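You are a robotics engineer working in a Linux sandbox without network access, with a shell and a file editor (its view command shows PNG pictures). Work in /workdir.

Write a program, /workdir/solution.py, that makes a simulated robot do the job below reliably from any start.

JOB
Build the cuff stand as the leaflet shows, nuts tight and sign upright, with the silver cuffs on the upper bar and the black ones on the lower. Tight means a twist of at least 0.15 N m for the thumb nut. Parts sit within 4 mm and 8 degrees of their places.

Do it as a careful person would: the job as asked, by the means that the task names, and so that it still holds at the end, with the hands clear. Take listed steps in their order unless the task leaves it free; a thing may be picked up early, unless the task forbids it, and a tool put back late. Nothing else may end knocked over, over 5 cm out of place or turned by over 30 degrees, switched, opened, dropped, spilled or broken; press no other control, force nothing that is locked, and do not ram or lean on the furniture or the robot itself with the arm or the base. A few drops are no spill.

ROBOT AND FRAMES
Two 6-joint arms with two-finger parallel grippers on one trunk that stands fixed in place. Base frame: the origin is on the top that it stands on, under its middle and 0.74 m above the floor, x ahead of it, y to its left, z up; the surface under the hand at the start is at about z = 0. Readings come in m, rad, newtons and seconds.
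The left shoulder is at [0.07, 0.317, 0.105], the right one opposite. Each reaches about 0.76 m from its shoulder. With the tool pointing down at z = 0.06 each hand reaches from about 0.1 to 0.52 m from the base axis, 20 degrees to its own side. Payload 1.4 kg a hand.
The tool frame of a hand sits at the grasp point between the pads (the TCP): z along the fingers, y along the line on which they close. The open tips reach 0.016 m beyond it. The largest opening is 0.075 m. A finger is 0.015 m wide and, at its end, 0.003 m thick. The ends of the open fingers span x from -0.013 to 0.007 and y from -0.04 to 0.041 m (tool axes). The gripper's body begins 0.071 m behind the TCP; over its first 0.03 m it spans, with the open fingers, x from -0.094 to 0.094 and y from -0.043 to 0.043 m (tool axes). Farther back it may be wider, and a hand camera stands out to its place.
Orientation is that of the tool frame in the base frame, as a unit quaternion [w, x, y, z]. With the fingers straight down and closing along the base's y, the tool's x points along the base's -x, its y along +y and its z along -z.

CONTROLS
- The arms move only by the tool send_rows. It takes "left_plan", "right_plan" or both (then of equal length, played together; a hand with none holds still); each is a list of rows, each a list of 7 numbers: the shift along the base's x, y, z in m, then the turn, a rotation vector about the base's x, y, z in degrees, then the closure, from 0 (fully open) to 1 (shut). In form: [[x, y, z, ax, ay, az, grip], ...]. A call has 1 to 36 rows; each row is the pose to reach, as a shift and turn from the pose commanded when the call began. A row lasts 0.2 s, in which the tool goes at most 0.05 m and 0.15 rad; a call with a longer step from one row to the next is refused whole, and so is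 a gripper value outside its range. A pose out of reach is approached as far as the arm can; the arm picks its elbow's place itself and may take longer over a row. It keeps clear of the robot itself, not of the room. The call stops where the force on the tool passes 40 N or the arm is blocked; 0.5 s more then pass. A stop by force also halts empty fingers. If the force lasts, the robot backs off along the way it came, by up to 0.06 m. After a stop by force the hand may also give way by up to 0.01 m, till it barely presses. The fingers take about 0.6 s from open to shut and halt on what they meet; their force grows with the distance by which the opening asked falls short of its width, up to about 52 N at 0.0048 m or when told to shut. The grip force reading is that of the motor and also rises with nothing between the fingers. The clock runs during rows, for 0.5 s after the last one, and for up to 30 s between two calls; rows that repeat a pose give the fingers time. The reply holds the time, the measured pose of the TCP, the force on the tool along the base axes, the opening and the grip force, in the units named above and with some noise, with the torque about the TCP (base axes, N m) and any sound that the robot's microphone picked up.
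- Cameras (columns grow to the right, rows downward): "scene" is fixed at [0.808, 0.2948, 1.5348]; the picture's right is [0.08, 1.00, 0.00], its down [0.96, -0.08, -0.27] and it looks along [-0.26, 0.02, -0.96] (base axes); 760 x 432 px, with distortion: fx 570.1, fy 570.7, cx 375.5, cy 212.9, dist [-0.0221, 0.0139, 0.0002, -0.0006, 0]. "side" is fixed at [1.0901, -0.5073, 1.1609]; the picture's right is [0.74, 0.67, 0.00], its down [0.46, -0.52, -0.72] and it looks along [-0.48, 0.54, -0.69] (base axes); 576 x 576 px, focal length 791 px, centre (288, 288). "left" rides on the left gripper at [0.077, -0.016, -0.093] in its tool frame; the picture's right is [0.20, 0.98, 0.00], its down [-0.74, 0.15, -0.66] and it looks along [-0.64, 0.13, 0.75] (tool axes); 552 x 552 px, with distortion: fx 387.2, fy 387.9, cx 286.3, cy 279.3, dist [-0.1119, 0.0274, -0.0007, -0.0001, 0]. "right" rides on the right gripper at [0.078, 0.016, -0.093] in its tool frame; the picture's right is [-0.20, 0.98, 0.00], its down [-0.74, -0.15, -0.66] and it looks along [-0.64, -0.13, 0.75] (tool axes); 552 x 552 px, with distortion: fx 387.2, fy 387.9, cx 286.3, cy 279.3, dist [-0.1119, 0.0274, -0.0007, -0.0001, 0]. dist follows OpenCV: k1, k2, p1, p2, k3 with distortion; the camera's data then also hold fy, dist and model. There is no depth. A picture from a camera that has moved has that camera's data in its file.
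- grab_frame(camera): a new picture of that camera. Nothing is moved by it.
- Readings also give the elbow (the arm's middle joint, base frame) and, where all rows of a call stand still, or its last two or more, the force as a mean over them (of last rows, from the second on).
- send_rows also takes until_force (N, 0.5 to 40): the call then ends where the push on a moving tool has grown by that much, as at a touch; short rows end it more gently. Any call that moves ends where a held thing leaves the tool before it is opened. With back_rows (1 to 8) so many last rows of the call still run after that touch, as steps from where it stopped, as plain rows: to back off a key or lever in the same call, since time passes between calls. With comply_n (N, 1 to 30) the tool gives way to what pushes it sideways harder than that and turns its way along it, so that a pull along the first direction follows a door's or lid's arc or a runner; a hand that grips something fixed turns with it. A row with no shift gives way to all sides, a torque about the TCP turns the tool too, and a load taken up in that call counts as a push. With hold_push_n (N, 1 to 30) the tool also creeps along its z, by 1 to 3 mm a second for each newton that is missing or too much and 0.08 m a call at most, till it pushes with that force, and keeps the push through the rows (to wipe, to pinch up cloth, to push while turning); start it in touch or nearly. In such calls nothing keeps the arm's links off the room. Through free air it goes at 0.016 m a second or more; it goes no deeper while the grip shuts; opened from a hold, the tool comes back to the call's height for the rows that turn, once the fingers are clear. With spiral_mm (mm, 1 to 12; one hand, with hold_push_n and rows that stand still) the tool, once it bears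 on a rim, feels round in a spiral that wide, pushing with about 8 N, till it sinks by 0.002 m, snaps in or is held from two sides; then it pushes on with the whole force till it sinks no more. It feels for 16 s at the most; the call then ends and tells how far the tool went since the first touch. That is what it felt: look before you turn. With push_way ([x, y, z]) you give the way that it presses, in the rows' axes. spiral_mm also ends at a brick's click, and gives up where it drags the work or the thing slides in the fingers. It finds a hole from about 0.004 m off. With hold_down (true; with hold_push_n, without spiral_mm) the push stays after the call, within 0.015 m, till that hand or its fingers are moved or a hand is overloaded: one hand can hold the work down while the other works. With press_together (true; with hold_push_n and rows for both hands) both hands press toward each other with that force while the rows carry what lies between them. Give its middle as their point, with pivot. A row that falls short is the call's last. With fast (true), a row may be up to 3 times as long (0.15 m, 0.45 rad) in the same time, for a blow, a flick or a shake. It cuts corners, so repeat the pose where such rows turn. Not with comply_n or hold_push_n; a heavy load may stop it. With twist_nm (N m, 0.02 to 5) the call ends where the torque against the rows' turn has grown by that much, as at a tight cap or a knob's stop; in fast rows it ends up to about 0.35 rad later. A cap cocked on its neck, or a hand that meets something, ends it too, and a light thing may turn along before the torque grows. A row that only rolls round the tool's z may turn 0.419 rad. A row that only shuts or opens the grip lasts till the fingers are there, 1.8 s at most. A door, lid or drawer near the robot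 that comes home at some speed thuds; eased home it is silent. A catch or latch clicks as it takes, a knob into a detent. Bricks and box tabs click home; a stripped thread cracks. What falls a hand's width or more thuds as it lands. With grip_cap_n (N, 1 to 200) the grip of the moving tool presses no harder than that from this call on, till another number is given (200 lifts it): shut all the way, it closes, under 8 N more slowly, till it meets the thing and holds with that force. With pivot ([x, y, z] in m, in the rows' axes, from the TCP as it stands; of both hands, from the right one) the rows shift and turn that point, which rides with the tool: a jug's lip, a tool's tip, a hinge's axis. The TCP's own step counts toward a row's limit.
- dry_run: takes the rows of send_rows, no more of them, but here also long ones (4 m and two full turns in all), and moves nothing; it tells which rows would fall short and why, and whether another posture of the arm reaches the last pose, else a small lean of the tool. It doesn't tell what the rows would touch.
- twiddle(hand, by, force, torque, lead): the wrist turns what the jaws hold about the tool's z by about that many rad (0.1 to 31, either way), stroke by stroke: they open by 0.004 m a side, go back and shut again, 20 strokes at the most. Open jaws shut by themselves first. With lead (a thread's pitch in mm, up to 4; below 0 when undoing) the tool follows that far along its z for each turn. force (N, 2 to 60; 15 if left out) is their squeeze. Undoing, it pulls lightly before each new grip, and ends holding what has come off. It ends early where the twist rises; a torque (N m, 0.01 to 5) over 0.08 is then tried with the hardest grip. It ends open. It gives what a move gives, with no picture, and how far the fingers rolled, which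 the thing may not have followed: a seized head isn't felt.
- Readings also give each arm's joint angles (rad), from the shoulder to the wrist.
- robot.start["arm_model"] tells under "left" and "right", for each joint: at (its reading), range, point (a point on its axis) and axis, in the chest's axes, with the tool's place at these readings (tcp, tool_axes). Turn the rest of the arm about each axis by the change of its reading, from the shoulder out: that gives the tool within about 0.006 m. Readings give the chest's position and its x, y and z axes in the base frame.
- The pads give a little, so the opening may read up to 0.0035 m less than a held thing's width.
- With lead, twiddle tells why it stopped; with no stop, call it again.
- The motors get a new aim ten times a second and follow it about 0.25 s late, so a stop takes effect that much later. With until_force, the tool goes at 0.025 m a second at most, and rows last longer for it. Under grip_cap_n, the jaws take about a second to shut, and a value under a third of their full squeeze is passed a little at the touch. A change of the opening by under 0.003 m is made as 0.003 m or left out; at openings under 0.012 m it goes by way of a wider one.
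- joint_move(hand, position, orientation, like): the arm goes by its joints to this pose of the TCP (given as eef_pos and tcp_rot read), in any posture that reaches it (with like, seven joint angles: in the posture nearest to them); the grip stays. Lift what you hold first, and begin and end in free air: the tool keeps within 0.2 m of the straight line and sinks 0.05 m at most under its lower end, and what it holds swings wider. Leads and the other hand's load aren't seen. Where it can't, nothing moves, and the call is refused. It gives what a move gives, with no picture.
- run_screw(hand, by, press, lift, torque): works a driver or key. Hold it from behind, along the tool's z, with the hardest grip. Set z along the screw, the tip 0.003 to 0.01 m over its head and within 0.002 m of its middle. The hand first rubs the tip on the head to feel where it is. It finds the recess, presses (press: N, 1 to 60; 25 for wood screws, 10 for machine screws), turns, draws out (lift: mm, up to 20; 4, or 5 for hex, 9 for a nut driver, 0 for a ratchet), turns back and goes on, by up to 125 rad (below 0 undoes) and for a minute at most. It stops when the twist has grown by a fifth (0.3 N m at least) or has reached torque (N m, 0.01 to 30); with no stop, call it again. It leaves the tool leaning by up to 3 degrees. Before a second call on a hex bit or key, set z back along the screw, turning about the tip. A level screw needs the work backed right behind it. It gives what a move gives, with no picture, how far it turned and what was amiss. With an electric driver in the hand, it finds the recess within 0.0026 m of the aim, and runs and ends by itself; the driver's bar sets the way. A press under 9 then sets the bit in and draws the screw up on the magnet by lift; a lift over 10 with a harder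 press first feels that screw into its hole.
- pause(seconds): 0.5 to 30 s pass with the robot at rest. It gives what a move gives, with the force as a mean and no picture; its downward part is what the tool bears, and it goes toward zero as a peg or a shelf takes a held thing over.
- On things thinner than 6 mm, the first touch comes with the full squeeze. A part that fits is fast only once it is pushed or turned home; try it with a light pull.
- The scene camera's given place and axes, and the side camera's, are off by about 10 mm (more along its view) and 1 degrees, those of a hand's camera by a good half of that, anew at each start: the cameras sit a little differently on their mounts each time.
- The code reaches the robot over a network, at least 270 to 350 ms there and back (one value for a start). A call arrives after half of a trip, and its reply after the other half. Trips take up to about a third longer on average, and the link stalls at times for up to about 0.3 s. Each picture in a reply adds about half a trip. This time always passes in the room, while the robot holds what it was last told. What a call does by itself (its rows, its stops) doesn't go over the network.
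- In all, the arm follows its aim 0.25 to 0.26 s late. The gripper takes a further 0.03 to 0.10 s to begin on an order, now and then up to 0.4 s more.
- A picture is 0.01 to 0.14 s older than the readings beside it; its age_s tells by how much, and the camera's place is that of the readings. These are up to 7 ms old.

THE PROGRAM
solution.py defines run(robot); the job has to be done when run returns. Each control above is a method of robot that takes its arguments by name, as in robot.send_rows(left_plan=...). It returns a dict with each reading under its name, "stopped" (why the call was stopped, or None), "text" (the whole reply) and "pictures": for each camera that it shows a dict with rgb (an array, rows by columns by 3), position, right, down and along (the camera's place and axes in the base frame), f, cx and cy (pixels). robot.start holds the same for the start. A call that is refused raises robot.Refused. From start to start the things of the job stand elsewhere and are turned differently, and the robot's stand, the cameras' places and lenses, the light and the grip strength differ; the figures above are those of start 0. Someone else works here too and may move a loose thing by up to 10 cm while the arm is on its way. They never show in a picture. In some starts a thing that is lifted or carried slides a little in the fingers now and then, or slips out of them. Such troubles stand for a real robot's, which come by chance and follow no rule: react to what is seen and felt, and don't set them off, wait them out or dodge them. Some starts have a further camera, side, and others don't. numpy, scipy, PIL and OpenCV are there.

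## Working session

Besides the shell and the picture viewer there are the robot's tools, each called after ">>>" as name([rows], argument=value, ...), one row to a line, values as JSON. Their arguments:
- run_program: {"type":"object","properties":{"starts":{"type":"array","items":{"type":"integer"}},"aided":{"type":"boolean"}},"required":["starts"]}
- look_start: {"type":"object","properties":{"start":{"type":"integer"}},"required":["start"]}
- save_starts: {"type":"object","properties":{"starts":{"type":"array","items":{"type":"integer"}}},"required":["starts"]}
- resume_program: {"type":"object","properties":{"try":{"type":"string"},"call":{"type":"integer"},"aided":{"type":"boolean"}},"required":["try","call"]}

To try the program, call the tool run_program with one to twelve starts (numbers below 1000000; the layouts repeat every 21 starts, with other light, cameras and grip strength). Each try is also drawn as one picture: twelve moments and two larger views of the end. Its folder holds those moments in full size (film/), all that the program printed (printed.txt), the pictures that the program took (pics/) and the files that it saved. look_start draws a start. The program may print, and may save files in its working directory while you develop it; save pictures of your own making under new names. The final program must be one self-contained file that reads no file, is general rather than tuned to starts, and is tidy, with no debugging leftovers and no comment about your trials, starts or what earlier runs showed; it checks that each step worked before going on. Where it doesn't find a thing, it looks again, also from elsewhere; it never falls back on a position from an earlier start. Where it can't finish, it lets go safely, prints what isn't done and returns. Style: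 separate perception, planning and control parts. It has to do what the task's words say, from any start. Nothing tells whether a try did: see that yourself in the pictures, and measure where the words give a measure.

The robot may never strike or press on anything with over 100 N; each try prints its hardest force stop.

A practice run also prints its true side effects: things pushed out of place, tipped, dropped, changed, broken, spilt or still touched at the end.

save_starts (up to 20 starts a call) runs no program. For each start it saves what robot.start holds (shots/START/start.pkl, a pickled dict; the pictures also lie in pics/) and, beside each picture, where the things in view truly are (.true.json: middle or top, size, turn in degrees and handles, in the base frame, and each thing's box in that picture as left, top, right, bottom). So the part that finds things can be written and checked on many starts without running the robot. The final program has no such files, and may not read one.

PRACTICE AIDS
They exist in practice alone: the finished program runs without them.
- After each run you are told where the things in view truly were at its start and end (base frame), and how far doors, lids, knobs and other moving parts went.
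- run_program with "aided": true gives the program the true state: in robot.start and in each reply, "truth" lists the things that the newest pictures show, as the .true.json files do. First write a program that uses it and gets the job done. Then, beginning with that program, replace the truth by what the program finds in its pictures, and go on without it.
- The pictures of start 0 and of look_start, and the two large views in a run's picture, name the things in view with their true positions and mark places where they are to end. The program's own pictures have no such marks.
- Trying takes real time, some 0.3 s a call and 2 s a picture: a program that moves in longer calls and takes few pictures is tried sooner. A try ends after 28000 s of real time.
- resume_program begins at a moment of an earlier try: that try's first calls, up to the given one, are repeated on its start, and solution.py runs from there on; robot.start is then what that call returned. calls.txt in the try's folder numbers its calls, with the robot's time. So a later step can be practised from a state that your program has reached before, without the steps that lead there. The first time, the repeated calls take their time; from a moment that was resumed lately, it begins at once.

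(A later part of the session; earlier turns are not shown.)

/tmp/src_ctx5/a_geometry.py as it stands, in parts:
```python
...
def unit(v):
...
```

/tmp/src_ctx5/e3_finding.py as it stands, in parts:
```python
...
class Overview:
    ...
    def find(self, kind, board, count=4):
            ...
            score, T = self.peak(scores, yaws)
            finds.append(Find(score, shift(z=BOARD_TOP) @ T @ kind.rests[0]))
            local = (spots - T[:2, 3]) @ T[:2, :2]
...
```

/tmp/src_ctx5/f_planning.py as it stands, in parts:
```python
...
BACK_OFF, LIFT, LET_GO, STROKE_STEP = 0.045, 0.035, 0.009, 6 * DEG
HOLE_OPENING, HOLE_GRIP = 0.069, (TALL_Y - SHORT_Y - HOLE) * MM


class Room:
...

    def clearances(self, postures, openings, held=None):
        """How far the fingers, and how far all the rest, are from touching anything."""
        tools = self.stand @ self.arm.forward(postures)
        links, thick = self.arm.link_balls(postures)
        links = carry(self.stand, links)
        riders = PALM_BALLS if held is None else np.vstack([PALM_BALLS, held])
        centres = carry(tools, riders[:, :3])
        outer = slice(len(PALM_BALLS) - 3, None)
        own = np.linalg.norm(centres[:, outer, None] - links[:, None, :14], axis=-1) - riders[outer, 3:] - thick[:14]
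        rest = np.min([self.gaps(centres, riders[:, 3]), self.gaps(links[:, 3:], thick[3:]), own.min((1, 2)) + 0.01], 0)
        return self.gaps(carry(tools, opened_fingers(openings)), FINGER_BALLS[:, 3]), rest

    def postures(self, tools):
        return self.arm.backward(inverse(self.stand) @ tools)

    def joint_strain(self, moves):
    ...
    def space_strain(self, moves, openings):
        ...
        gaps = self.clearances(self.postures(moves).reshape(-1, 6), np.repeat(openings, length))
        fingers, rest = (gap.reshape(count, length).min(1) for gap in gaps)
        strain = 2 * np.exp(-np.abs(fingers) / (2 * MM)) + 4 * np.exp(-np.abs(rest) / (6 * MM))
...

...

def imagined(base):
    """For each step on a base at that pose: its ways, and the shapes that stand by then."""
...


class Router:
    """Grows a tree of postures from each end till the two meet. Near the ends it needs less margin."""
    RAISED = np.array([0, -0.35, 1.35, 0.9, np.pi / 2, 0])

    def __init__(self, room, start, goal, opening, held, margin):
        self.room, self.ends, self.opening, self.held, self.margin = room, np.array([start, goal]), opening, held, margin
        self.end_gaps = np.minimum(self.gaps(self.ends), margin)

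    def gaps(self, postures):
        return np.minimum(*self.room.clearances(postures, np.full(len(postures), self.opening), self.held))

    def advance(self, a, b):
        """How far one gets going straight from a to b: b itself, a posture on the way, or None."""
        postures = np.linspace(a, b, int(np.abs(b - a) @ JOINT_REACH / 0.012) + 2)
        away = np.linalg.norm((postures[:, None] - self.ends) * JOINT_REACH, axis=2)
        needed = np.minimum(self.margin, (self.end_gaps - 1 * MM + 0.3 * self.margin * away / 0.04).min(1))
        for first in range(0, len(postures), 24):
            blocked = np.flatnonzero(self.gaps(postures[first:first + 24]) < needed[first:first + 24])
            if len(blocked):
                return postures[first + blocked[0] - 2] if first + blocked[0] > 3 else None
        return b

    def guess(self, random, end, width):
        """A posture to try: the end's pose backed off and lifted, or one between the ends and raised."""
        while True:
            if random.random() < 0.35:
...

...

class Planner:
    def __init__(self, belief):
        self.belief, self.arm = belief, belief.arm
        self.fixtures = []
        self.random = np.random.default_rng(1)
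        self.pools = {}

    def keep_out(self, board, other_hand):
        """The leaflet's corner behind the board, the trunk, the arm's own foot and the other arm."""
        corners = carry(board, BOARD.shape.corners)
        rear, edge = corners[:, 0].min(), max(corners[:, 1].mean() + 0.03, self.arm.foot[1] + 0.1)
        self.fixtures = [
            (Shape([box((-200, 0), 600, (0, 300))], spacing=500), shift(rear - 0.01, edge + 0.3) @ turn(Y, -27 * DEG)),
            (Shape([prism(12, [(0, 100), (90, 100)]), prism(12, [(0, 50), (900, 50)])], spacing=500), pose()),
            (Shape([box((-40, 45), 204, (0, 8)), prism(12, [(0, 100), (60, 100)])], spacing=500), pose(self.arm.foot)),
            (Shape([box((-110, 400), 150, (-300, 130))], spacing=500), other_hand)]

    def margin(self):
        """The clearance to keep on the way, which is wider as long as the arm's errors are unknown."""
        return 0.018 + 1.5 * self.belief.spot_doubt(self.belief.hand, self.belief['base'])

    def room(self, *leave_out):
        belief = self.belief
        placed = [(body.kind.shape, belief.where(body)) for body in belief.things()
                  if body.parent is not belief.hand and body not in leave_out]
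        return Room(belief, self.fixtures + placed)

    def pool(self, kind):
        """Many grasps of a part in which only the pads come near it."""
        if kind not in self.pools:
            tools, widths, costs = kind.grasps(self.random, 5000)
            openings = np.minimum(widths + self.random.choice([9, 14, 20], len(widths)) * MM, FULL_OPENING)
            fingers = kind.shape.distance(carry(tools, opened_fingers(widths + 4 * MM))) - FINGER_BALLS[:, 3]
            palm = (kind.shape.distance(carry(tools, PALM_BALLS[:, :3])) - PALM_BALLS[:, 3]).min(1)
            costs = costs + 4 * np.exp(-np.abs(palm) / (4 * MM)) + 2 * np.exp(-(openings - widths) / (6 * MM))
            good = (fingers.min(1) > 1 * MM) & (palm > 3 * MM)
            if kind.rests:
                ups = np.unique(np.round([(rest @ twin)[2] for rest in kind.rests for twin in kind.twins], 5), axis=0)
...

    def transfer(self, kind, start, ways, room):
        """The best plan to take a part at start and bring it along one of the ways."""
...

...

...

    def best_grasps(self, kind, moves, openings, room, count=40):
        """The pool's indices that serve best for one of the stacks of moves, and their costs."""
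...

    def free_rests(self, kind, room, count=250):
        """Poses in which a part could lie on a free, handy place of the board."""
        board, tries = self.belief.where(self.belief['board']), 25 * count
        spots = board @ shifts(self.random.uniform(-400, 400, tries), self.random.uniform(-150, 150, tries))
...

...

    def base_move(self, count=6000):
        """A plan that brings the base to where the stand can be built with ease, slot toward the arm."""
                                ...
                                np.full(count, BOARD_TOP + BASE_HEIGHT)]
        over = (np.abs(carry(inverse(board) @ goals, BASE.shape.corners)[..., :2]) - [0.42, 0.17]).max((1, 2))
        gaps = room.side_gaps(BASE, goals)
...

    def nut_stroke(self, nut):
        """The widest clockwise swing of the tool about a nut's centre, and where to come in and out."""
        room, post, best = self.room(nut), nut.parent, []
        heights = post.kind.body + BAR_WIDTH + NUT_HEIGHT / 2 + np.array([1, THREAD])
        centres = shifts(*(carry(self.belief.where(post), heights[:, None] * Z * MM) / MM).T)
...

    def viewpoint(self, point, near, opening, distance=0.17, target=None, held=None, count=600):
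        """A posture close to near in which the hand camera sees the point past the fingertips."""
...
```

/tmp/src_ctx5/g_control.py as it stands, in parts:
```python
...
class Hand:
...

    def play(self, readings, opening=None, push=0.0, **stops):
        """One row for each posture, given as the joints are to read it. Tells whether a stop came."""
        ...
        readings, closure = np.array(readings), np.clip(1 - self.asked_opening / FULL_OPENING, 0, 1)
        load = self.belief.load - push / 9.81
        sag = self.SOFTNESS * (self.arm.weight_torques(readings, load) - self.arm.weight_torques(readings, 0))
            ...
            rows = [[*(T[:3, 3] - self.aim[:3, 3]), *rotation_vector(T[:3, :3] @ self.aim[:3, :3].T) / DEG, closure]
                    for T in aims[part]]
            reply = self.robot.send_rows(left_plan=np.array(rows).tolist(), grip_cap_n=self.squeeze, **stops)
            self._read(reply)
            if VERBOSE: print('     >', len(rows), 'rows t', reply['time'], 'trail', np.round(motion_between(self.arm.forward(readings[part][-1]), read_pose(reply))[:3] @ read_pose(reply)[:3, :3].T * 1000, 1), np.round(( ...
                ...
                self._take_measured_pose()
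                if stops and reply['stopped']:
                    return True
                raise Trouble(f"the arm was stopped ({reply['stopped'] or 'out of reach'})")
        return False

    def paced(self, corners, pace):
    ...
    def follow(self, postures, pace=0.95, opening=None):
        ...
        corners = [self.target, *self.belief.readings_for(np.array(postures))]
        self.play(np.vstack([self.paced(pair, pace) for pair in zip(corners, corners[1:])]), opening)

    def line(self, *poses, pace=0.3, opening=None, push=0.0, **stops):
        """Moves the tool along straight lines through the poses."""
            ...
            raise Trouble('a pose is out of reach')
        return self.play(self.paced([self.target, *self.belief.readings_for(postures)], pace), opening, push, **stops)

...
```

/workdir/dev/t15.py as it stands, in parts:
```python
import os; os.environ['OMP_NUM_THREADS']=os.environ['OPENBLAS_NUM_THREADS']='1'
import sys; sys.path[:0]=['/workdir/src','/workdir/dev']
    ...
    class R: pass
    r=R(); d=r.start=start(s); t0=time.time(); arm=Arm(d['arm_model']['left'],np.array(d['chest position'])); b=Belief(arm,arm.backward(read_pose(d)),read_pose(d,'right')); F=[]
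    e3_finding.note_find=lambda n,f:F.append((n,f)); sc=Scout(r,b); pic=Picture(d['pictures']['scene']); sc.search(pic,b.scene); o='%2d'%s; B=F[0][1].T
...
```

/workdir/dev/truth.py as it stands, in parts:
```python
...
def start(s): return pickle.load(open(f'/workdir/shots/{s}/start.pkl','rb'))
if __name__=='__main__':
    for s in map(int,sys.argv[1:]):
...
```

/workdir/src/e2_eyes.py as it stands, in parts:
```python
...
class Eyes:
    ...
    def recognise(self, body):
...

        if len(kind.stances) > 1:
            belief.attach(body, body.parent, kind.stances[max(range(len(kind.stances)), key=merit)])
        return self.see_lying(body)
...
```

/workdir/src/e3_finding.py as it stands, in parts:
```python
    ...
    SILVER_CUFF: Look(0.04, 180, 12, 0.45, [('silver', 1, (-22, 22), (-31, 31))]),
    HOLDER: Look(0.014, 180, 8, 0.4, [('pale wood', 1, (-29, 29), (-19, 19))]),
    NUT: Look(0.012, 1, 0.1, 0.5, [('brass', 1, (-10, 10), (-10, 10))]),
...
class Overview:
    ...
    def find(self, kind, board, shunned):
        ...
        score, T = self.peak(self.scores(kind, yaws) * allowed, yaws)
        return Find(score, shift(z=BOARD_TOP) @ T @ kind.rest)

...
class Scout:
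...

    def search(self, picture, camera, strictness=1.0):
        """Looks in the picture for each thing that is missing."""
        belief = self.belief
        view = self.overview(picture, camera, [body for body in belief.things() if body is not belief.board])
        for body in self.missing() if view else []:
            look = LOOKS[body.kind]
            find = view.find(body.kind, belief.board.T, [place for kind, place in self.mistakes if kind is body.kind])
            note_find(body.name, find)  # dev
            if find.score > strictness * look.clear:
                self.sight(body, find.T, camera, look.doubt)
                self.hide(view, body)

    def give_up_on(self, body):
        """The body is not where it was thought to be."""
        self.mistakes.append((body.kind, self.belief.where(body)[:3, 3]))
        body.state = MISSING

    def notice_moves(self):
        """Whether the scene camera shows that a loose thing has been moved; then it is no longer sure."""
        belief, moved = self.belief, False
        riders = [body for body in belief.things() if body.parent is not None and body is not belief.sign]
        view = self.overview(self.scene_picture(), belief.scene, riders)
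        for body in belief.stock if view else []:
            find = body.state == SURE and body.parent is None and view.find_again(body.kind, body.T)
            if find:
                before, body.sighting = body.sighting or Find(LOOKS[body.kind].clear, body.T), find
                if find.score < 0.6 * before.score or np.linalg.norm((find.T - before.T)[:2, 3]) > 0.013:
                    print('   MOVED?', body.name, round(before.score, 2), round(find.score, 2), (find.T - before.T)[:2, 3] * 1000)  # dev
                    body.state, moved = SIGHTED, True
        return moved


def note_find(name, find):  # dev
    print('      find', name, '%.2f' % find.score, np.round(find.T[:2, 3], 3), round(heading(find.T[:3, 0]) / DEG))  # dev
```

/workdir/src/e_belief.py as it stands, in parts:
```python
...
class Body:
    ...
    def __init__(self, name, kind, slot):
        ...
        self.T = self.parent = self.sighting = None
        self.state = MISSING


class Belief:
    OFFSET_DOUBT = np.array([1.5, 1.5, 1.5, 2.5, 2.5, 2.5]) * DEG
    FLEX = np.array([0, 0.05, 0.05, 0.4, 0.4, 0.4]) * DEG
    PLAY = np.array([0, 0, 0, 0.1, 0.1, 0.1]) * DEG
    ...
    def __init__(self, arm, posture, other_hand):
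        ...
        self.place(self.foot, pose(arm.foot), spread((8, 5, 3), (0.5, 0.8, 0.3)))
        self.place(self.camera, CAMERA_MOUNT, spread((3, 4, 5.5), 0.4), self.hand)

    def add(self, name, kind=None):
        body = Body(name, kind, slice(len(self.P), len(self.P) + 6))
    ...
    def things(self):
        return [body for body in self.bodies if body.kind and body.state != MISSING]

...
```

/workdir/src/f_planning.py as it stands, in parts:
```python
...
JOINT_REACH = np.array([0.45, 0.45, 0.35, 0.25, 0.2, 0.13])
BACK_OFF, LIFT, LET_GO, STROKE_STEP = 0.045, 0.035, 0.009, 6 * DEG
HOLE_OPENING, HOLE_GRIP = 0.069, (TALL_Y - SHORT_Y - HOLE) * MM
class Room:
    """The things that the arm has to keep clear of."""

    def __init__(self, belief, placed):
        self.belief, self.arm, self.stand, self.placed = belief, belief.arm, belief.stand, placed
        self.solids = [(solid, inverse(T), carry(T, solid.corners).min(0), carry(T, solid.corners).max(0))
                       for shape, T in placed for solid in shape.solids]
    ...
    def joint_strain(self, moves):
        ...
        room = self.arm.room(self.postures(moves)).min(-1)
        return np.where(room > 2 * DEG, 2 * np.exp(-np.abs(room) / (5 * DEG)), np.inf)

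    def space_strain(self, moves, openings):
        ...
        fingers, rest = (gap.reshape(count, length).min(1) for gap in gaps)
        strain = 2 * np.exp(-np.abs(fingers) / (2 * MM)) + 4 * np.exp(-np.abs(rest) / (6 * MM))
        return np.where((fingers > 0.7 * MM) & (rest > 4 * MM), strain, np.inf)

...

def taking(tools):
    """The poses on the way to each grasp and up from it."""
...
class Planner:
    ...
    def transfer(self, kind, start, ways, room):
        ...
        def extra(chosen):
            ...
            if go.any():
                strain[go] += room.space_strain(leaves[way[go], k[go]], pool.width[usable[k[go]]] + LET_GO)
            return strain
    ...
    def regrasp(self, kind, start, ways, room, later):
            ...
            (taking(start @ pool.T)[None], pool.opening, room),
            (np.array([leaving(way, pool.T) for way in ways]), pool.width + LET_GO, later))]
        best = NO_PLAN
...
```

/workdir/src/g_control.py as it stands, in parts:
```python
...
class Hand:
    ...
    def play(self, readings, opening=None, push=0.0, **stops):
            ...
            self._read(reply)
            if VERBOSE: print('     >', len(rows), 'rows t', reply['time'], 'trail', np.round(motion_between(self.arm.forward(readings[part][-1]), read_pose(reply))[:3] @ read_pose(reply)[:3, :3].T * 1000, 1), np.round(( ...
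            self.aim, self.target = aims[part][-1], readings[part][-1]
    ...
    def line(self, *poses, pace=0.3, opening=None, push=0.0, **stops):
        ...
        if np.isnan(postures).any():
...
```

```bash
cd /workdir && python3 - <<'E'
def sub(f,a,b,n=1):
    s=open(f).read(); assert s.count(a)>=1,(f,a); open(f,'w').write(s.replace(a,b) if n==0 else s.replace(a,b,n))
def cut(f,a,b,new):
    s=open(f).read(); i=s.index(a); j=s.index(b,i) if b else len(s); open(f,'w').write(s[:i]+new+s[j:])
sub('src/e3_finding.py',"HOLDER: Look(0.014, 180, 8, 0.4,","HOLDER: Look(0.014, 180, 8, 0.33,")
f='src/f_planning.py'
sub(f,'''HOLE_OPENING, HOLE_GRIP = 0.069, (TALL_Y - SHORT_Y - HOLE) * MM
''','''HOLE_OPENING, HOLE_GRIP = 0.069, (TALL_Y - SHORT_Y - HOLE) * MM
OVER_THINGS = 0.085
''')
cut(f,'''    def clearances(self''','''    def postures(self''','''    def clearances(self, postures, openings, held=None):
        """How far the fingers, and how far all the rest, are from touching anything; and how high the hand is."""
        tools = self.stand @ self.arm.forward(postures)
        links, thick = self.arm.link_balls(postures)
        links = carry(self.stand, links)
        riders = PALM_BALLS if held is None else np.vstack([PALM_BALLS, held])
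        centres, fingers = carry(tools, riders[:, :3]), carry(tools, opened_fingers(openings))
        outer = slice(len(PALM_BALLS) - 3, None)
        own = np.linalg.norm(centres[:, outer, None] - links[:, None, :14], axis=-1) - riders[outer, 3:] - thick[:14]
        rest = np.min([self.gaps(centres, riders[:, 3]), self.gaps(links[:, 3:], thick[3:]), own.min((1, 2)) + 0.01,
                       self.arm.own_gap(postures - self.belief.errors[0]) - 3 * MM], axis=0)
        height = np.minimum((centres[..., 2] - riders[:, 3]).min(1), fingers[..., 2].min(1))
        return self.gaps(fingers, FINGER_BALLS[:, 3]), rest, height

''')
sub(f,"fingers, rest = (gap.reshape(count, length).min(1) for gap in gaps)","fingers, rest, _ = (gap.reshape(count, length).min(1) for gap in gaps)")
cut(f,'''class Router:''','''    def guess(self''','''class Router:
    """Grows a tree of postures from each end till the two meet. Near the ends it needs less margin and height."""
    RAISED = np.array([0, -0.35, 1.35, 0.9, np.pi / 2, 0])

    def __init__(self, room, start, goal, opening, held, margin, height):
        self.room, self.ends, self.opening, self.held = room, np.array([start, goal]), opening, held
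        self.margins, self.slopes = np.array([margin, height]), np.array([7.5 * margin, 0.4])
        self.end_gaps = np.minimum(self.gaps(self.ends), self.margins) - [1 * MM, 8 * MM]

    def gaps(self, postures):
        fingers, rest, height = self.room.clearances(postures, np.full(len(postures), self.opening), self.held)
        return np.c_[np.minimum(fingers, rest), height]

    def advance(self, a, b):
        """How far one gets going straight from a to b: b itself, a posture on the way, or None."""
        postures = np.linspace(a, b, int(np.abs(b - a) @ JOINT_REACH / 0.012) + 2)
        away = np.linalg.norm((postures[:, None] - self.ends) * JOINT_REACH, axis=2, keepdims=True)
        needed = np.minimum(self.margins, (self.end_gaps + self.slopes * away).min(1))
        for first in range(0, len(postures), 24):
            blocked = np.flatnonzero((self.gaps(postures[first:first + 24]) < needed[first:first + 24]).any(1))
            if len(blocked):
                return postures[first + blocked[0] - 2] if first + blocked[0] > 3 else None
        return b

''')
cut(f,'''class Planner:''','''    def transfer(self''','''class Planner:
    def __init__(self, belief):
        self.belief, self.arm = belief, belief.arm
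        self.random = np.random.default_rng(1)
        self.pools = {}

    def margin(self):
        """The clearance to keep on the way, which is wider as long as the arm's errors are unknown."""
        belief = self.belief
        doubt = belief.spot_doubt(belief.hand, belief.base) if belief.base.state == SURE else 1.0
        return min(0.018 + 1.5 * doubt, 0.039)

    def room(self, *leave_out):
        belief = self.belief
        placed = [(body.kind.shape, belief.where(body)) for body in belief.things()
                  if body.parent is not belief.hand and body not in leave_out]
        return Room(belief, belief.fixtures() + placed)

    def pool(self, kind):
        """Many grasps of a part in which only the pads come near it."""
        if kind not in self.pools:
            tools, widths, costs = kind.grasps(self.random, 6000)
            openings = np.minimum(widths + self.random.choice([9, 14, 20], len(widths)) * MM, FULL_OPENING)
            fingers = kind.shape.distance(carry(tools, opened_fingers(widths + 4 * MM))) - FINGER_BALLS[:, 3]
            palm = (kind.shape.distance(carry(tools, PALM_BALLS[:, :3])) - PALM_BALLS[:, 3]).min(1)
            costs = costs + 4 * np.exp(-np.abs(palm) / (4 * MM)) + 2 * np.exp(-(openings - widths) / (6 * MM))
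            good = (fingers.min(1) > 1 * MM) & (palm > 3 * MM)
            if kind.rest is not None:
                ups = np.unique(np.round([(kind.rest @ twin)[2] for twin in kind.twins], 5), axis=0)
                balls = np.concatenate([opened_fingers(openings), np.tile(PALM_BALLS[:, :3], (len(tools), 1, 1))], 1)
                balls, radii = carry(tools, balls), np.r_[FINGER_BALLS[:, 3], PALM_BALLS[:, 3] + 5 * MM]
                good &= np.max([(balls @ up[:3] + up[3] - radii).min(1) for up in ups], axis=0) > 1.5 * MM
            costs = costs + view_strain(kind, tools)
            self.pools[kind] = Grasp(tools[good], widths[good], openings[good], costs[good])
        return self.pools[kind]

''')
sub(f,'''def imagined(base):''','''def view_strain(kind, grasps):
    """For each grasp, a cost of the part's lower end being at the picture's edge, or the part close to the lens."""
    eyes = grasps @ CAMERA_MOUNT
    rays = unit(kind.shape.corners[:, 2].min() * Z - eyes[:, :3, 3])
    aside = np.arccos((rays * eyes[:, :3, 2]).sum(1))
    return (np.maximum(aside - 26 * DEG, 0) / (8 * DEG)) ** 2 + 5 * np.exp(-kind.shape.distance(eyes[:, :3, 3]) / 0.025)


def imagined(base):''')
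sub(f,'''    def best_grasps(self''','''    def way_for(self, body, ways):
        """The best of the ways for the part as it sits in the fingers, or None."""
        room, moves = self.room(), np.array([leaving(way, inverse(body.T)) for way in ways])
        openings = np.full(len(moves), min(self.belief.opening + LET_GO, FULL_OPENING))
        costs = cheapest(room.joint_strain(moves), lambda k: room.space_strain(moves[k], openings[k]), 1)
        return ways[costs.argmin()] if np.isfinite(costs).any() else None

    def lay_down(self, body):
        """A way to a free place for the part in the fingers, or None."""
        kind, twins = body.kind, np.array(body.kind.twins)
        twins = twins[(kind.rest @ twins @ inverse(body.T))[:, 2, 2] < -0.5][:4]
        rests = (self.free_rests(kind, self.room())[:, None] @ twins).reshape(-1, 4, 4)
        return self.way_for(body, np.stack([shift(z=LIFT) @ rests, rests], axis=1)) if len(rests) else None

    def best_grasps(self''')
sub(f,"board, tries = self.belief.where(self.belief['board']), 25 * count","board, tries = self.belief.board.T, 25 * count")
sub(f,"kind.rests[0]","kind.rest",0)
cut(f,'''    def base_move(self''','''        over = (np.abs''','''    def handy(self, base):
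        """Whether the stand can be built with ease on a base at that pose."""
        out = base[:3, 3] - self.belief.foot.T[:3, 3]
        skew = abs(wrap(heading(base[:3, 1]) - heading(out)))
        return (0.215 < np.hypot(*out[:2]) < 0.375 and -60 * DEG < heading(out) < 40 * DEG
                and 15 * DEG < skew < 73 * DEG and self.stand_strain(base) < 10)

    def base_move(self, count=6000):
        """A plan that brings the base to a handy place, slot toward the arm."""
        belief, random = self.belief, self.random
        start, board = belief.base.T, belief.board.T
        room, foot = self.room(belief.base), belief.foot.T[:3, 3]
        bearing, reach = random.uniform(-55, 35, count) * DEG, random.uniform(0.23, 0.36, count)
        skew = random.choice([-1, 1], count) * random.uniform(20, 68, count) * DEG
        goals = turns(Z, bearing + skew - np.pi / 2)
        goals[:, :3, 3] = np.c_[foot[:2] + reach[:, None] * np.c_[np.cos(bearing), np.sin(bearing)],
                                np.full(count, BOARD_TOP + BASE_HEIGHT)]
''')
sub(f,'''    def nut_stroke(self, nut):''','''    def base_drag(self):
        """A plan that drags the base a little toward the middle of the arm's reach, shut fingertips in one hole."""
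        start, room, best = self.belief.base.T, self.room(self.belief.base), NO_PLAN
        for bearing, length in itertools.product(np.arange(-180, 180, 15) * DEG, (0.03, 0.045, 0.06)):
            way = shifts(*np.outer([np.cos(bearing), np.sin(bearing), 0], np.linspace(0, length, 4) / MM)) @ start
            gap = room.side_gaps(BASE, way[1:]).min()
            reach = np.linalg.norm((way[-1] - self.belief.foot.T)[:2, 3])
            for hook in BASE.hooks if gap > 0.006 else []:
                tools = np.array([shift(z=0.03) @ start, *way])[None] @ hook
                cost = abs(reach - 0.27) / 0.01 + 4 * np.exp(-gap / 0.01) + room.joint_strain(tools)[0]
                if cost < best.cost:
                    cost += room.space_strain(tools, [0.0])[0]
                    best = Plan(cost, Grasp(hook, 0, 0, 0), way) if cost < best.cost else best
        return best

    def nut_stroke(self, nut):''')
sub(f,'''        room, post, best = self.room(nut), nut.parent, []
''','''        post, best = nut.parent, []
        bar = self.belief.where(post) @ shift(z=(post.kind.body + BAR_WIDTH / 2) * MM)
        room = self.room(nut).plus([(BAR.shape, bar @ turn(Z, angle * DEG) @ shift(z=3 * MM)) for angle in (-9, 5)])
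''')
cut(f,'''    def viewpoint(self''',None,'''    def viewpoint(self, point, near, distance, target=None, held=None, count=900):
        """A posture close to near in which the hand camera sees the point past the fingertips."""
        random, room = self.random, self.room()
        tools = (turns(Z, random.uniform(-np.pi, np.pi, count)) @ turns(Y, random.uniform(-70, 15, count) * DEG)
                 @ turn(Y, np.pi))
        rays = unit(np.c_[random.uniform(-0.1, 0.15, count), random.uniform(-0.42, -0.22, count), np.ones(count)])
        ranges = distance * random.uniform(0.9, 1.5, count)
        seen = carry(self.belief.camera.T, rays * ranges[:, None])
        tools[:, :3, 3] = point - np.einsum('nij,nj->ni', tools[:, :3, :3], seen)
        postures, eyes = room.postures(tools), (tools @ self.belief.camera.T)[:, :3, 3]
        floors = (room.joint_strain(tools[:, None]) + 2 * ranges / distance + 2 * (1 - unit(eyes - point)[:, 2])
                  + 5 * np.linalg.norm((np.nan_to_num(postures) - near) * JOINT_REACH, axis=1))
        others, margin = self.room(target), self.margin()

        def extra(k):
            fingers, rest, height = room.clearances(postures[k], np.full(len(k), self.belief.opening), held)
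            clear = (np.minimum(fingers, rest) > margin) & (height > OVER_THINGS + margin / 2)
            return np.where(clear, 3.0 * others.hides(point, eyes[k]), np.inf)

        costs = cheapest(floors, extra, 1)
        if not np.isfinite(costs).any():
            raise Trouble('there is no place to look from')
        return postures[costs.argmin()]

    def route(self, start, goal, opening, held=None):
        """Postures that lead from start to goal: high up and well clear of everything, where there is room."""
        room, wide = self.room(), self.margin()
        for margin, height, tries in ((wide, OVER_THINGS, 100), (0.7 * wide, OVER_THINGS, 150), (0.7 * wide, 0, 200),
                                      (0.4 * wide, 0, 500)):
            corners = Router(room, start, goal, opening, held, margin, height).search(self.random, tries)
            if corners is not None:
                return corners
        raise Trouble('there is no free way for the arm')
''')

f='src/g_control.py'
cut(f,'''    def play(self''','''        load = self.belief.load''','''    def play(self, readings, opening=None, push=0.0, midway=False):
        """One row for each posture, given as the joints are to read it. The fingers move first, or midway."""
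        openings = np.full(len(readings), self.asked_opening)
        if opening not in (None, self.asked_opening):
            if not midway:
                readings, openings = [self.target, *readings], np.r_[opening, openings]
            openings[max(len(readings) // 2 - 1, 0) * midway:] = self.asked_opening = opening
        readings, closures = np.array(readings), np.clip(1 - openings / FULL_OPENING, 0, 1)
''')
sub(f,'''                    for T in aims[part]]
            reply = self.robot.send_rows(left_plan=np.array(rows).tolist(), grip_cap_n=self.squeeze, **stops)
''','''                    for T, closure in zip(aims[part], closures[part])]
            try:
                reply = self.robot.send_rows(left_plan=np.array(rows).tolist(), grip_cap_n=self.squeeze)
            except self.robot.Refused as refusal:
                raise Trouble(f'a move was refused ({refusal})') from None
''')
sub(f,'''                if stops and reply['stopped']:
                    return True
                raise Trouble(f"the arm was stopped ({reply['stopped'] or 'out of reach'})")
        return False
''','''                raise Trouble(f"the arm was stopped ({reply['stopped'] or 'out of reach'})")
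''')
sub(f,"for pair in zip(corners, corners[1:])]), opening)","for pair in zip(corners, corners[1:])]), opening, midway=True)")
sub(f,"def line(self, *poses, pace=0.3, opening=None, push=0.0, **stops):","def line(self, *poses, pace=0.3, opening=None, push=0.0):")
sub(f,"return self.play(self.paced([self.target, *self.belief.readings_for(postures)], pace), opening, push, **stops)","self.play(self.paced([self.target, *self.belief.readings_for(postures)], pace), opening, push)")
E
grep -n "held thing left" -r runs/032_start7/printed.txt | cut -c1-600 | head -3; grep -h "as far as" -r runs/032_start0/printed.txt | cut -c1-700 | head -2; grep -h "STROKE\|^home\|^off\|^fitted\|sunk" runs/032_start4/printed.txt | tr '\n' ';' | cut -c1-3500
```

```text
389:     > 19 rows t 398.2 trail [  46.8 -165.3  199.1] [ 27.4 -33.   -5.9  -1.5   2.4  46.2] F [0.9, 0.2, 0.0] T [-0.07, -0.01, 0.0] w 0.0437 0.1 stopped in row 4 (left hand): the held thing left the tool; the commanded pose is now the measured one
416:a_geometry.Trouble: the arm was stopped (stopped in row 4 (left hand): the held thing left the tool; the commanded pose is now the measured one)
     > 4 rows t 62.7 trail [-0.8 -0.   6.1] [ 0.  -0.3 -1.3  1.7  0.1  0. ] F [-1.8, -0.3, 1.1] T [0.04, 0.02, 0.06] w 0.0688 0.0 left hand out of reach, approached as far as the arm can: row 4 (row 4: the arm would meet the robot's body; short by 0.006 m and 0.0 rad)
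sunk 0.006334978296219887;home [-0.6  -0.22 -1.19];home [ 0.65  0.34 -0.72];fitted [-0.01  0.25  0.24  0.23 -0.63 -0.32];home [ 0.12  0.17 -0.62];home [ 0.8   0.34 -0.08];fitted [-0.06  0.47 -0.13 -0.02  0.04 -0.07];home [ 0.68 -0.57 -1.18];home [ 1.68  0.53 -0.67];fitted [ 0.2   0.1   1.4  -0.25  0.69 -0.2 ];home [ 1.72 -0.36  0.27];home [1.7  0.14 0.07];fitted [ 1.06  0.11  0.36  0.24  0.35 -0.05];home [ 0.14 -0.1  -0.72];home [-0.12  0.75 -0.78];fitted [-0.96 -1.13 -0.73  0.22 -0.55 -0.17];home [ 0.75 -0.18 -0.46];home [ 0.76  0.56 -0.7 ];fitted [-0.39 -0.48 -0.45  0.77 -0.04  0.02];STROKE 0 [ -0.08  -0.13 117.85] 0.11209999999999999;STROKE 4 [  0.03  -0.19 116.42] 0.11209999999999999;STROKE 8 [  0.15  -0.32 114.89] 0.11209999999999999;STROKE 12 [  0.21  -0.41 113.48] 0.11209999999999999;STROKE 16 [  0.36  -0.52 112.11] 0.11209999999999999;STROKE 17 [  0.35  -0.7  112.33] 0.11209999999999999;home [-2.18 -1.05 -1.8 ];home [-0.94 -0.16 -1.44];fitted [-0.89 -1.12 -1.28  0.79  0.32 -0.01];STROKE 0 [ -0.74   0.14 202.01] 0.1971;STROKE 4 [ -0.67  -0.02 200.63] 0.1971;STROKE 8 [ -0.62  -0.07 199.53] 0.1971;STROKE 12 [ -0.56  -0.14 198.34] 0.1971;STROKE 16 [ -0.43  -0.34 197.29] 0.1971;STROKE 20 [ -0.32  -0.56 196.02] 0.1971;STROKE 21 [ -0.12  -0.7  196.01] 0.1971;off [0.28 0.65 0.66] [-0.17 -0.21  0.66];off [-0.3   1.09  0.74] [ 0.32 -0.09 -0.09];off [ 1.62  0.05 -0.2 ] [-0.16  0.28 -0.47];fitted [ 0.69 -0.98  0.89  0.17 -0.36 -0.49];off [-0.03  1.13  0.89] [ 0.16  0.08 -0.08];off [0.67 0.61 0.65] [ 0.08 -0.13 -0.07];off [-0.35 -0.46  0.15] [-0.1  -0.2  -0.02];fitted [-0.52 -0.    0.57 -0.1  -0.45 -0.75];off [0.43 0.68 1.04] [-0.37 -0.28  0.07];off [ 0.78  0.67 -0.04] [-0.04 -0.23  0.22];off [1.04 0.72 0.55] [-0.2   0.05 -0.09];fitted [ 0.   -0.43  0.27  0.3  -0.1  -0.42];off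 [ 0.69  0.36 -0.4 ] [ 0.04  0.3  -0.09];off [-0.54  1.    0.64] [ 0.28 -0.25 -0.03];off [ 0.3  -0.12  0.43] [ 0.04 -0.1   0.27];fitted [ 0.68 -0.19  0.18 -0.11 -0.88 -0.14];
```

```bash
cd /workdir && cat > src/h_skills.py <<'E'
from g_control import *  # dev


# ----------------------------------------------------------------------------------------------
# Control: the skills, each of which looks before it acts and checks afterwards
# ----------------------------------------------------------------------------------------------

# Places (mm) to try around the aim: along the hand camera's view, where it is least sure, and across.
PROBES = np.array([(0, 0), (-2, 0), (2, 0), (0, 1.5), (0, -1.5), (-4, 0), (4, 0), (0, 0), (-2, 1.5), (2, -1.5), (2, 1.5),
                   (-2, -1.5)])
NUT_OPENING = 0.035
STIFF, TIGHT = 0.12, 0.3  # N m beyond the wrist's own friction


class Worker:
    def __init__(self, robot):
        arm = Arm(robot.start['arm_model']['left'], np.array(robot.start['chest position']))
        self.belief = Belief(arm, arm.backward(read_pose(robot.start)), read_pose(robot.start, 'right'))
        self.eyes, self.scout = Eyes(robot, self.belief), Scout(robot, self.belief)
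        self.planner, self.hand = Planner(self.belief), Hand(robot, self.belief)
        self.held = self.grasp = None
        self.way_out, self.out_opening = [], None

    # Getting about

    def held_balls(self):
        if self.held:
            return np.c_[carry(self.held.T, self.held.kind.balls[:, :3]), self.held.kind.balls[:, 3]]

    def tool_for(self, T, seat=None):
        """The tool's pose that puts the held part at T, in the world or on a seat."""
        return (T if seat is None else self.belief.where(seat) @ T) @ inverse(self.held.T)

    def travel(self, posture, opening=None):
        if np.isnan(posture).any():
            raise Trouble('a pose is out of reach')
        route = self.planner.route(self.hand.posture, posture, max(self.belief.opening, opening or 0), self.held_balls())
        self.way_out = []
        self.hand.trim *= 0
        self.hand.follow(route, opening=opening)

    def come_near(self, T, opening=None):
        """Travels to where work among the things begins, and makes sure that none has been moved to there."""
        self.travel(self.hand.posture_for(T), opening)
        self.scout.notice_moves()
        for body in self.belief.stock:
            if body.state == SIGHTED and apart(body.T, T)[0] < 0.2:
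                raise Trouble(f'the {body.name} seems to have been moved')

    def back_out(self):
        """After trouble: forgets a part that has been lost, and goes back the way the hand came."""
        hand, way = self.hand, self.way_out
        if self.held:
            hand.grip(0, hand.squeeze)
            if self.belief.opening < 0.3 * self.grasp.width:
                self.scout.give_up_on(self.held)
                self.held, self.belief.load = None, 0.0
        if way:
            nearest = np.argmin([np.dot(apart(hand.T, T), (1, 0.1)) for T in way])
            self.way_out = []
            hand.line(*way[nearest:], opening=None if self.held else self.out_opening)
        if self.held is self.belief.base:
            self.release_base(self.belief.where(self.held))

    # Looking

    def look(self, *bodies):
        """Takes a picture, learns the arm's errors from it, and tells for each body whether it shows."""
        belief, eyes = self.belief, self.eyes
        eyes.snap()
        if not self.held and belief.opening > 0.03:
            eyes.see_fingers()
        if belief.base.state == SURE and belief.base not in bodies and eyes.share_in_view(belief.base) > 0.15:
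            eyes.see(belief.base)
        return [eyes.see(body) for body in bodies]

    def look_toward(self, point, distance, body=None):
        self.travel(self.planner.viewpoint(point, self.hand.posture, distance, body, self.held_balls()))
        self.look()

    def look_at(self, body, distance=0.2):
        self.look_toward(carry(self.belief.where(body), body.kind.shape.corners.mean(0)), distance, body)

    def look_at_seat(self, seat, degrees):
        """Looks at a seat, or at its post and bar, which may have shifted in their play by about so much."""
        belief = self.belief
        post = seat.parent if seat.kind is BAR else seat
        parts = [post, *(body for body in belief.things() if body.kind is BAR and body.parent is post)]
        if isinstance(post.kind, Post):
            for body in parts:
                belief.loosen(body, spread(0.05, degrees if body is post else (0, 0, degrees)))
        return any(self.look(*parts[::-1]))

    def distrust(self, body, complaint):
        """A thing is not as it was believed to be, so it has to be looked for anew."""
        self.belief.loosen(body, level_spread(self.belief.where(body), (12, 12, 0), (0, 0, 5)))
        body.state = SIGHTED
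        raise Trouble(complaint)

    # Taking and letting go

    def grab(self, body, grasp):
        """Closes the fingers on a part."""
        belief, hand = self.belief, self.hand
        if self.held:
            raise Trouble(f'the {self.held.name} is still in the hand')
        self.come_near(belief.where(body) @ grasp.T @ shift(z=-BACK_OFF), grasp.opening)
        self.look()
        if not self.eyes.see_lying(body):
            self.distrust(belief.holder if body.parent is belief.holder else body, f'the {body.name} is not where it was')
        if not self.planner.can_take(body, grasp):
            raise Trouble(f'the {body.name} lies otherwise than it seemed')
        self.way_out, self.out_opening = [hand.wanted], grasp.opening
        hand.settle(belief.where(body) @ grasp.T @ shift(z=-0.02), 1.5 * MM, 1)
        hand.line(belief.where(body) @ grasp.T)
        hand.grip(0, body.kind.squeeze)
        if not -0.005 < belief.opening - grasp.width < 0.002:
            self.distrust(body, f'the fingers did not close on the {body.name}')
        belief.attach(body, belief.hand)
        self.held, self.grasp, belief.load = body, grasp, body.kind.weight
        belief.loosen(body, self.in_fingers((0.5, 3, 0.5), (3, 0.5, 3)))
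        self.square(1)

    def take(self, body, grasp):
        """Grips a part, lifts it a little, and sees how it sits in the fingers."""
        self.grab(body, grasp)
        self.way_out = [shift(z=LIFT) @ self.hand.wanted]
        self.hand.line(*self.way_out)
        self.look()
        self.check_hold()

    def square(self, degrees):
        """Takes in that closing has brought the held part square between the pads, to within so much."""
        frame = self.belief.between(self.belief.hand, self.held) @ self.grasp.T
        self.belief.observe(frame, pose(), np.linalg.inv(spread((500, 0.4, 500), (degrees, 500, degrees))))

    def in_fingers(self, shifts_mm, turns_deg):
        """A spread of the held part that is given in the tool's axes."""
        A = adjoint(inverse(self.held.T))
        return A @ spread(shifts_mm, turns_deg) @ A.T

    def check_hold(self):
        """Finds in the last picture how the held part sits, allowing for a slide."""
        self.belief.loosen(self.held, self.in_fingers((0.15, 0.1, 0.15), (0.1, 0.2, 0.1)))
        if not any(self.eyes.see(self.held, self.in_fingers((4 * k, 0.3, 4 * k), (k, 6 * k, k))) for k in (1, 3)):
            raise Trouble(f'the {self.held.name} does not show in the fingers')
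        if self.held.kind.flat:
            self.square(0.35)

    def let_go(self, T, covariance, seat=None):
        """Opens the fingers a little, leaving the part at T, and backs them away."""
        belief, hand, body = self.belief, self.hand, self.held
        self.held, belief.load = None, 0.0
        belief.place(body, T, covariance, seat)
        self.way_out, self.out_opening = [hand.wanted @ shift(z=-0.035)], min(belief.opening + LET_GO, FULL_OPENING)
        hand.grip(self.out_opening)
        hand.line(*self.way_out)

    def set_down(self, way):
        hand, body = self.hand, self.held
        self.come_near(self.tool_for(way[0]))
        self.look()
        self.check_hold()
        self.way_out = [hand.wanted]
        hand.settle(self.tool_for(shift(z=0.005) @ way[-1]), 1.5 * MM, 1)
        hand.line(self.tool_for(shift(z=-0.001) @ way[-1]))
        self.let_go(way[-1], level_spread(way[-1], (2.5, 2.5, 0.3), (0.3, 0.3, 3)))
        self.look()
        if not self.eyes.see_lying(body):
            self.distrust(body, f'the {body.name} is not where it was put')

    def put_back(self):
        """Frees the hand: the sign goes back into its holder, another part to a free place."""
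        belief = self.belief
        if self.held is belief.sign:
            self.insert(belief.holder, self.way_on(belief.holder, INTO_HOLDER))
            self.let_go(INTO_HOLDER[-1], SIGN.play, belief.holder)
        elif self.held:
            self.set_down(self.planner.lay_down(self.held))

    # Moving the base

    def dip_into_base(self, grasp, aside=0.0):
        """Lowers the fingertips into the base's holes, so far aside from the aim; tells how deep they are."""
        hand, base = self.hand, self.belief.base
        aim = grasp.T @ shift(x=aside)
        for height in (0.004, -0.008):
            if not self.look(base)[0]:
                self.distrust(base, 'the base is not where it was')
            self.way_out, self.out_opening = [shift(z=0.03) @ base.T @ aim], grasp.opening
            (hand.settle if height > 0 else hand.line)(shift(z=height) @ base.T @ aim)
        print('sunk', (base.T @ aim - hand.T)[2, 3])  # dev
        return (base.T @ aim - hand.T)[2, 3]

    def drag_base(self, plan):
        hand, base = self.hand, self.belief.base
        self.come_near(shift(z=0.03) @ base.T @ plan.grasp.T, 0.0)
        if self.dip_into_base(plan.grasp) < 0.003:
            raise Trouble('the fingertips did not get into the hole of the base')
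        start, pull = hand.T, (plan.way[-1] - plan.way[0])[:3, 3]
        hand.line(pose(pull + 0.02 * unit(pull) + 0.002 * Z) @ hand.wanted)
        moved = (hand.T - start)[:3, 3] * [1, 1, 0]
        print('dragged', moved, pull)  # dev
        hand.line(pose(moved) @ start)
        self.release_base(pose(moved) @ base.T)

    def carry_base(self, plan):
        belief, hand, base, grasp = self.belief, self.hand, self.belief.base, plan.grasp
        self.come_near(shift(z=0.03) @ base.T @ grasp.T, grasp.opening)
        for aside in (0, 0, 1.5 * MM, -1.5 * MM):
            self.dip_into_base(grasp, aside)
            hand.grip(0, BASE.squeeze)
            if abs(belief.opening - grasp.width) < 0.003:
                break
            hand.line(*self.way_out, opening=grasp.opening)
        else:
            raise Trouble('the fingertips did not get into the holes of the base')
        belief.attach(base, belief.hand)
        self.held, self.grasp, belief.load = base, grasp, BASE.weight
        tools = [self.tool_for(T) for T in plan.way]
        self.way_out = tools[-2::-1]
        hand.line(tools[1])
        hand.line(*tools[2:-1], pace=0.5)
        hand.line(shift(z=0.001) @ tools[-1])
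        self.release_base(plan.way[-1])

    def release_base(self, T):
        """Takes the fingertips out of the base, which stands at about T, and finds it anew."""
        belief, hand, base = self.belief, self.hand, self.belief.base
        if self.held:
            self.held, belief.load = None, 0.0
            hand.line(shift(z=-0.001) @ hand.wanted, opening=HOLE_OPENING)
        level = shift(*T[:2, 3], BOARD_TOP) @ turn(Z, heading(T[:3, 0])) @ BASE.rest
        belief.place(base, level, spread((4, 4, 0.3), (0.2, 0.2, 3)))
        self.way_out = []
        hand.line(shift(z=0.04) @ hand.wanted)
        if not self.look(base)[0]:
            self.distrust(base, 'the base is not where it was put')

    # Fitting parts; ways are in the seat's axes

    def way_on(self, seat, way):
        """That twin of a way which suits the held part as it sits in the fingers."""
        at = self.belief.where(seat)
        return inverse(at) @ self.planner.way_for(self.held, [at @ way @ twin for twin in self.held.kind.twins])

    def shortfall(self, seat, place):
        """How far the held part is from a place on the seat."""
        return (inverse(self.belief.where(seat)) @ self.belief.where(self.held) - place)[:3, 3]

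    def sight_in(self, seat, degrees=0.2):
        """Looks at the held part and its seat together."""
        seen = self.look_at_seat(seat, degrees)
        self.check_hold()
        return seen

    def approach(self, seat, way):
        """Brings the held part to the start of its way."""
        self.come_near(self.tool_for(way[0], seat))
        if not self.sight_in(seat, 1):
            self.distrust(seat if seat.parent is None else self.belief.base, f'the {seat.name} is not where it was')
        self.planner.way_for(self.held, [self.belief.where(seat) @ way])
        self.out_opening = None

    def line_up(self, seat, place, within):
        """Brings the held part to a place in free air; tells whether it is seen to be there."""
        for _ in range(3):
            self.hand.settle(self.tool_for(place, seat), 0.6 * within, 2)
            self.sight_in(seat)
            print('off', self.shortfall(seat, place) * 1000, motion_between(self.belief.where(seat) @ place, self.belief.where(self.held))[3:] / DEG)  # dev
            if np.linalg.norm(self.shortfall(seat, place)) < within:
                return True
        return False

    def insert(self, seat, way):
        """Lowers the held part into or over its seat, trying places around the aim till it enters."""
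        hand, (above, near, _, home) = self.hand, way[:4]
        travel = near[2, 3] - home[2, 3] - 0.003
        probe = min(0.005, travel + 0.0005)
        self.approach(seat, way)
        across = unit((inverse(self.belief.where(seat)) @ hand.T)[:3, 1] * [1, 1, 0])
        for ahead, aside in 0.7 * PROBES[:, ::-1] if self.held.kind is SIGN else PROBES:
            off = pose((ahead * np.cross(Z, across) + aside * across) * MM)
            self.way_out = [self.tool_for(off @ above, seat)]
            self.line_up(seat, off @ near, 1.5 * MM)
            inside = shift(z=-0.003 - probe) @ off @ near
            hand.line(self.tool_for(inside, seat), pace=0.1)
            print('entered', ahead, aside, self.shortfall(seat, inside) * 1000)  # dev
            if self.shortfall(seat, inside)[2] < probe / 2 and self.push_home(seat, off @ home) < max(travel / 2, 0.002):
                return
            hand.line(self.tool_for(shift(z=0.002) @ off @ near, seat))
        raise Trouble(f'the {self.held.name} does not go in')

    def push_home(self, seat, home):
        """Lowers a part that has entered by small steps, stopping where it sticks; tells how high it has stayed."""
        height = self.shortfall(seat, home)[2]
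        for _ in range(2):
            for aim in np.linspace(height, -0.003, int(max(height, 0) / 0.009) + 2)[1:]:
                self.hand.line(self.tool_for(shift(z=aim) @ home, seat), pace=0.2)
                if self.shortfall(seat, home)[2] > aim + 0.004:
                    break
            self.sight_in(seat, 0.5)
            height = self.shortfall(seat, home)[2]
            print('home', self.shortfall(seat, home) * 1000)  # dev
            if height < 0.002:
                break
        self.hand.line(self.tool_for(shift(z=height - 0.001) @ home, seat))
        return height

    def slide_on(self, bar, way):
        """Slides the held cuff over the end of a bar to its place, and lowers it till it hangs."""
        self.approach(bar, way)
        self.way_out = [self.tool_for(place, bar) for place in way[3::-1]]
        for place in way[1:3]:
            if not self.line_up(bar, place, 0.0025):
                raise Trouble(f'the {self.held.name} does not slide on')
        self.hang(bar, way)

    def hang(self, bar, way):
        self.line_up(bar, way[-2], 0.0017)
        self.hand.line(self.tool_for(way[-1], bar), pace=0.1)

    def start_thread(self, post, way):
        self.hand.line(*(self.tool_for(place, post) for place in way[4:]), pace=0.6, push=2)

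    def screw_down(self, nut, post):
        """Turns a nut down its stud, stroke by stroke, till it sits on the bar and bears the twist."""
        belief, hand = self.belief, self.hand
        (stroke, door), twists, stiff = self.planner.nut_stroke(nut), [], False
        descent = shift(z=-PITCH * MM * (len(stroke) - 1) * STROKE_STEP / (2 * np.pi))
        home = (post.kind.body + BAR_WIDTH + NUT_HEIGHT / 2) * MM

        def tools(first, last):
            return pose(belief.where(nut)[:3, 3]) @ stroke[np.linspace(first, last, abs(last - first) // 3 + 2, dtype=int)]

        def find_nut(degrees):
            belief.loosen(nut, spread((0.15, 0.15, 0.5), 0.1))
            self.look_at_seat(post, degrees)
            if not self.eyes.see(nut, spread((3, 3, 2), 2)):
                raise Trouble(f'the {nut.name} does not show on its stud')

        self.travel(hand.posture_for(tools(door, door)[0] @ shift(z=-0.03)), NUT_OPENING)
        find_nut(1)
        self.way_out, self.out_opening = [*tools(0, door), hand.wanted], NUT_OPENING
        hand.line(tools(door, door)[0])
        hand.line(*tools(door, 0), pace=0.95)
        for count in range(round(1.5 * THREAD * MM / -descent[2, 3])):
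            if stiff or count % 4 == 0:
                find_nut(1)
                print('STROKE', count, nut.T[:3, 3] * 1000, home, np.round(twists, 2))  # dev
                hand.line(tools(0, 0)[0])
            down = nut.T[2, 3] < home + 0.002
            if down and (stiff or not twists) and self.bears_twist(belief.where(nut)[:3, 3], twists):
                break
            hand.squeeze = NUT.squeeze
            hand.line(*tools(0, len(stroke) - 1), pace=0.95, opening=0, push=1)
            twists.append(hand.reply['left_torque'][2])
            stiff = twists[-1] > np.median(twists) + STIFF or nut.T[2, 3] < home - 0.001
            nut.T = nut.T if stiff else descent @ nut.T
            hand.line(*tools(len(stroke) - 1, 0), pace=0.95, opening=NUT_OPENING)
        else:
            raise Trouble(f'the {nut.name} does not get tight')
        hand.line(*tools(0, door), pace=0.95, opening=NUT_OPENING)
        hand.line(hand.wanted @ shift(z=-0.03))

    def bears_twist(self, centre, free_twists):
        """With the hardest grip, twists the nut on by small steps; tells whether it has stood firm."""
        hand, friction = self.hand, np.median(free_twists) if len(free_twists) > 3 else 0.1
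        hand.grip(0)
        for _ in range(12):
            hand.line(pose(centre) @ turn(Z, -2 * DEG) @ pose(-centre) @ hand.wanted)
            if hand.reply['left_torque'][2] > friction + TIGHT:
                return True
        hand.grip(NUT_OPENING)
        return False
E
cat > src/i_job.py <<'E'
from h_skills import *  # dev


# ----------------------------------------------------------------------------------------------
# The job. Each step can be begun again after trouble, and goes on from how things then stand
# ----------------------------------------------------------------------------------------------

TRIES = 6
LOOKOUTS = [(0.3, -0.22, 0), (0.3, 0.28, 0), (0.33, 0.03, 0)]  # spots to look toward, from the arm's foot
PLACE_TOLERANCE, TURN_TOLERANCE = 0.004, 8 * DEG


class Job(Worker):
    def __init__(self, robot):
        super().__init__(robot)
        self.first_picture = Picture(robot.start['pictures']['scene'])
        self.fitted, self.done = {'base': self.belief.base}, []

    # Knowing where things are

    def survey(self):
        self.scout.search(self.first_picture, self.belief.scene)
        posture = self.hand.posture
        self.hand.follow([np.r_[max(posture[0], -20 * DEG), posture[1:]]], pace=0.6)
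        self.take_stock()

    def take_stock(self):
        """Makes sure of where each loose thing lies, looking from place after place for what is missing."""
        belief, scout = self.belief, self.scout
        self.confirm_sighted()
        scout.mistakes = []
        for strictness, lookout in itertools.product((1, 0.55), LOOKOUTS):
            if scout.missing():
                self.look_toward(belief.arm.foot + lookout, 0.3)
                scout.search(scout.scene_picture(), belief.scene, strictness)
                scout.search(self.eyes.picture, belief.camera, strictness)
                self.confirm_sighted()
        for body in scout.missing():
            if body is not belief.holder or belief.sign.parent is body:
                raise Trouble(f'a {body.name} is nowhere to be found')

    def confirm_sighted(self):
        """Takes a closer look at all that was only sighted; at the base first, which tells the arm's errors best."""
        belief = self.belief
        while belief.base.state != MISSING:
            waiting = [body for body in belief.stock if body.state == SIGHTED]
            if not waiting:
                break
            body = min(waiting, key=lambda body: (body is not belief.base, apart(belief.where(body), self.hand.T)[0]))
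            for distance in (0.22, 0.19):
                if body.state == SIGHTED:
                    self.look_at(body, distance)
                    self.recognise(body)
            if body.state == SIGHTED:
                self.scout.give_up_on(body)
            for other in waiting if belief.base.state == SURE else []:
                close = other.state == SIGHTED and apart(belief.where(other), belief.where(belief.camera))[0] < 0.3
                if close and self.eyes.share_in_view(other) > 0.85:
                    self.recognise(other)

    def recognise(self, body):
        sign = self.belief.sign
        if self.eyes.recognise(body) and (sign.parent is not body or body.kind is BASE or self.eyes.see(sign)):
            body.state = SURE

    def loose(self, kind):
        return [body for body in self.belief.things() if body.kind is kind and body not in self.fitted.values()]

    # Getting ready

    def place_base(self):
        planner = self.planner
        for _ in range(3):
            self.take_stock()
            if planner.handy(self.belief.base.T):
                return
            plan = planner.base_move()
            if plan.grasp:
                return self.carry_base(plan)
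            self.drag_base(planner.base_drag())
        raise Trouble('there is no way to turn the base')

    def make_room(self):
        """Lays aside the parts that the growing stand would hem in."""
        base, planner = self.belief.base, self.planner
        self.take_stock()
        last_steps = {step.kind: (ways, built) for step, ways, built in imagined(base.T) if step.kind is not SIGN}
        for kind, (ways, built) in last_steps.items():
            for body in self.loose(kind):
                later = planner.room(body).plus(built)
                if apart(body.T, base.T)[0] < 0.25 and planner.take_strain(body, later) > 5:
                    plan = planner.regrasp(kind, body.T, ways, planner.room(body), later)
                    print('aside', body.name, planner.take_strain(body, later), plan.cost)  # dev
                    if plan.grasp:
                        self.take(body, plan.grasp)
                        self.set_down(plan.way)

    # The leaflet's steps

    def fetch(self, step):
        """Takes up a part for the step in a grasp that serves it, if need be by laying it down once."""
        belief, planner = self.belief, self.planner
        for turn_count in range(4):
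            self.take_stock()
            ways = [belief.where(self.fitted[step.seat]) @ step.way @ twin for twin in step.kind.twins]
            parts = [(body, belief.where(body), planner.room(body)) for body in self.loose(step.kind)]
            plan, body = best_of((planner.transfer(step.kind, T, ways, room), body) for body, T, room in parts)
            print('direct', plan.cost)  # dev
            if step.kind is not SIGN and plan.cost > 4 + 3 * turn_count:
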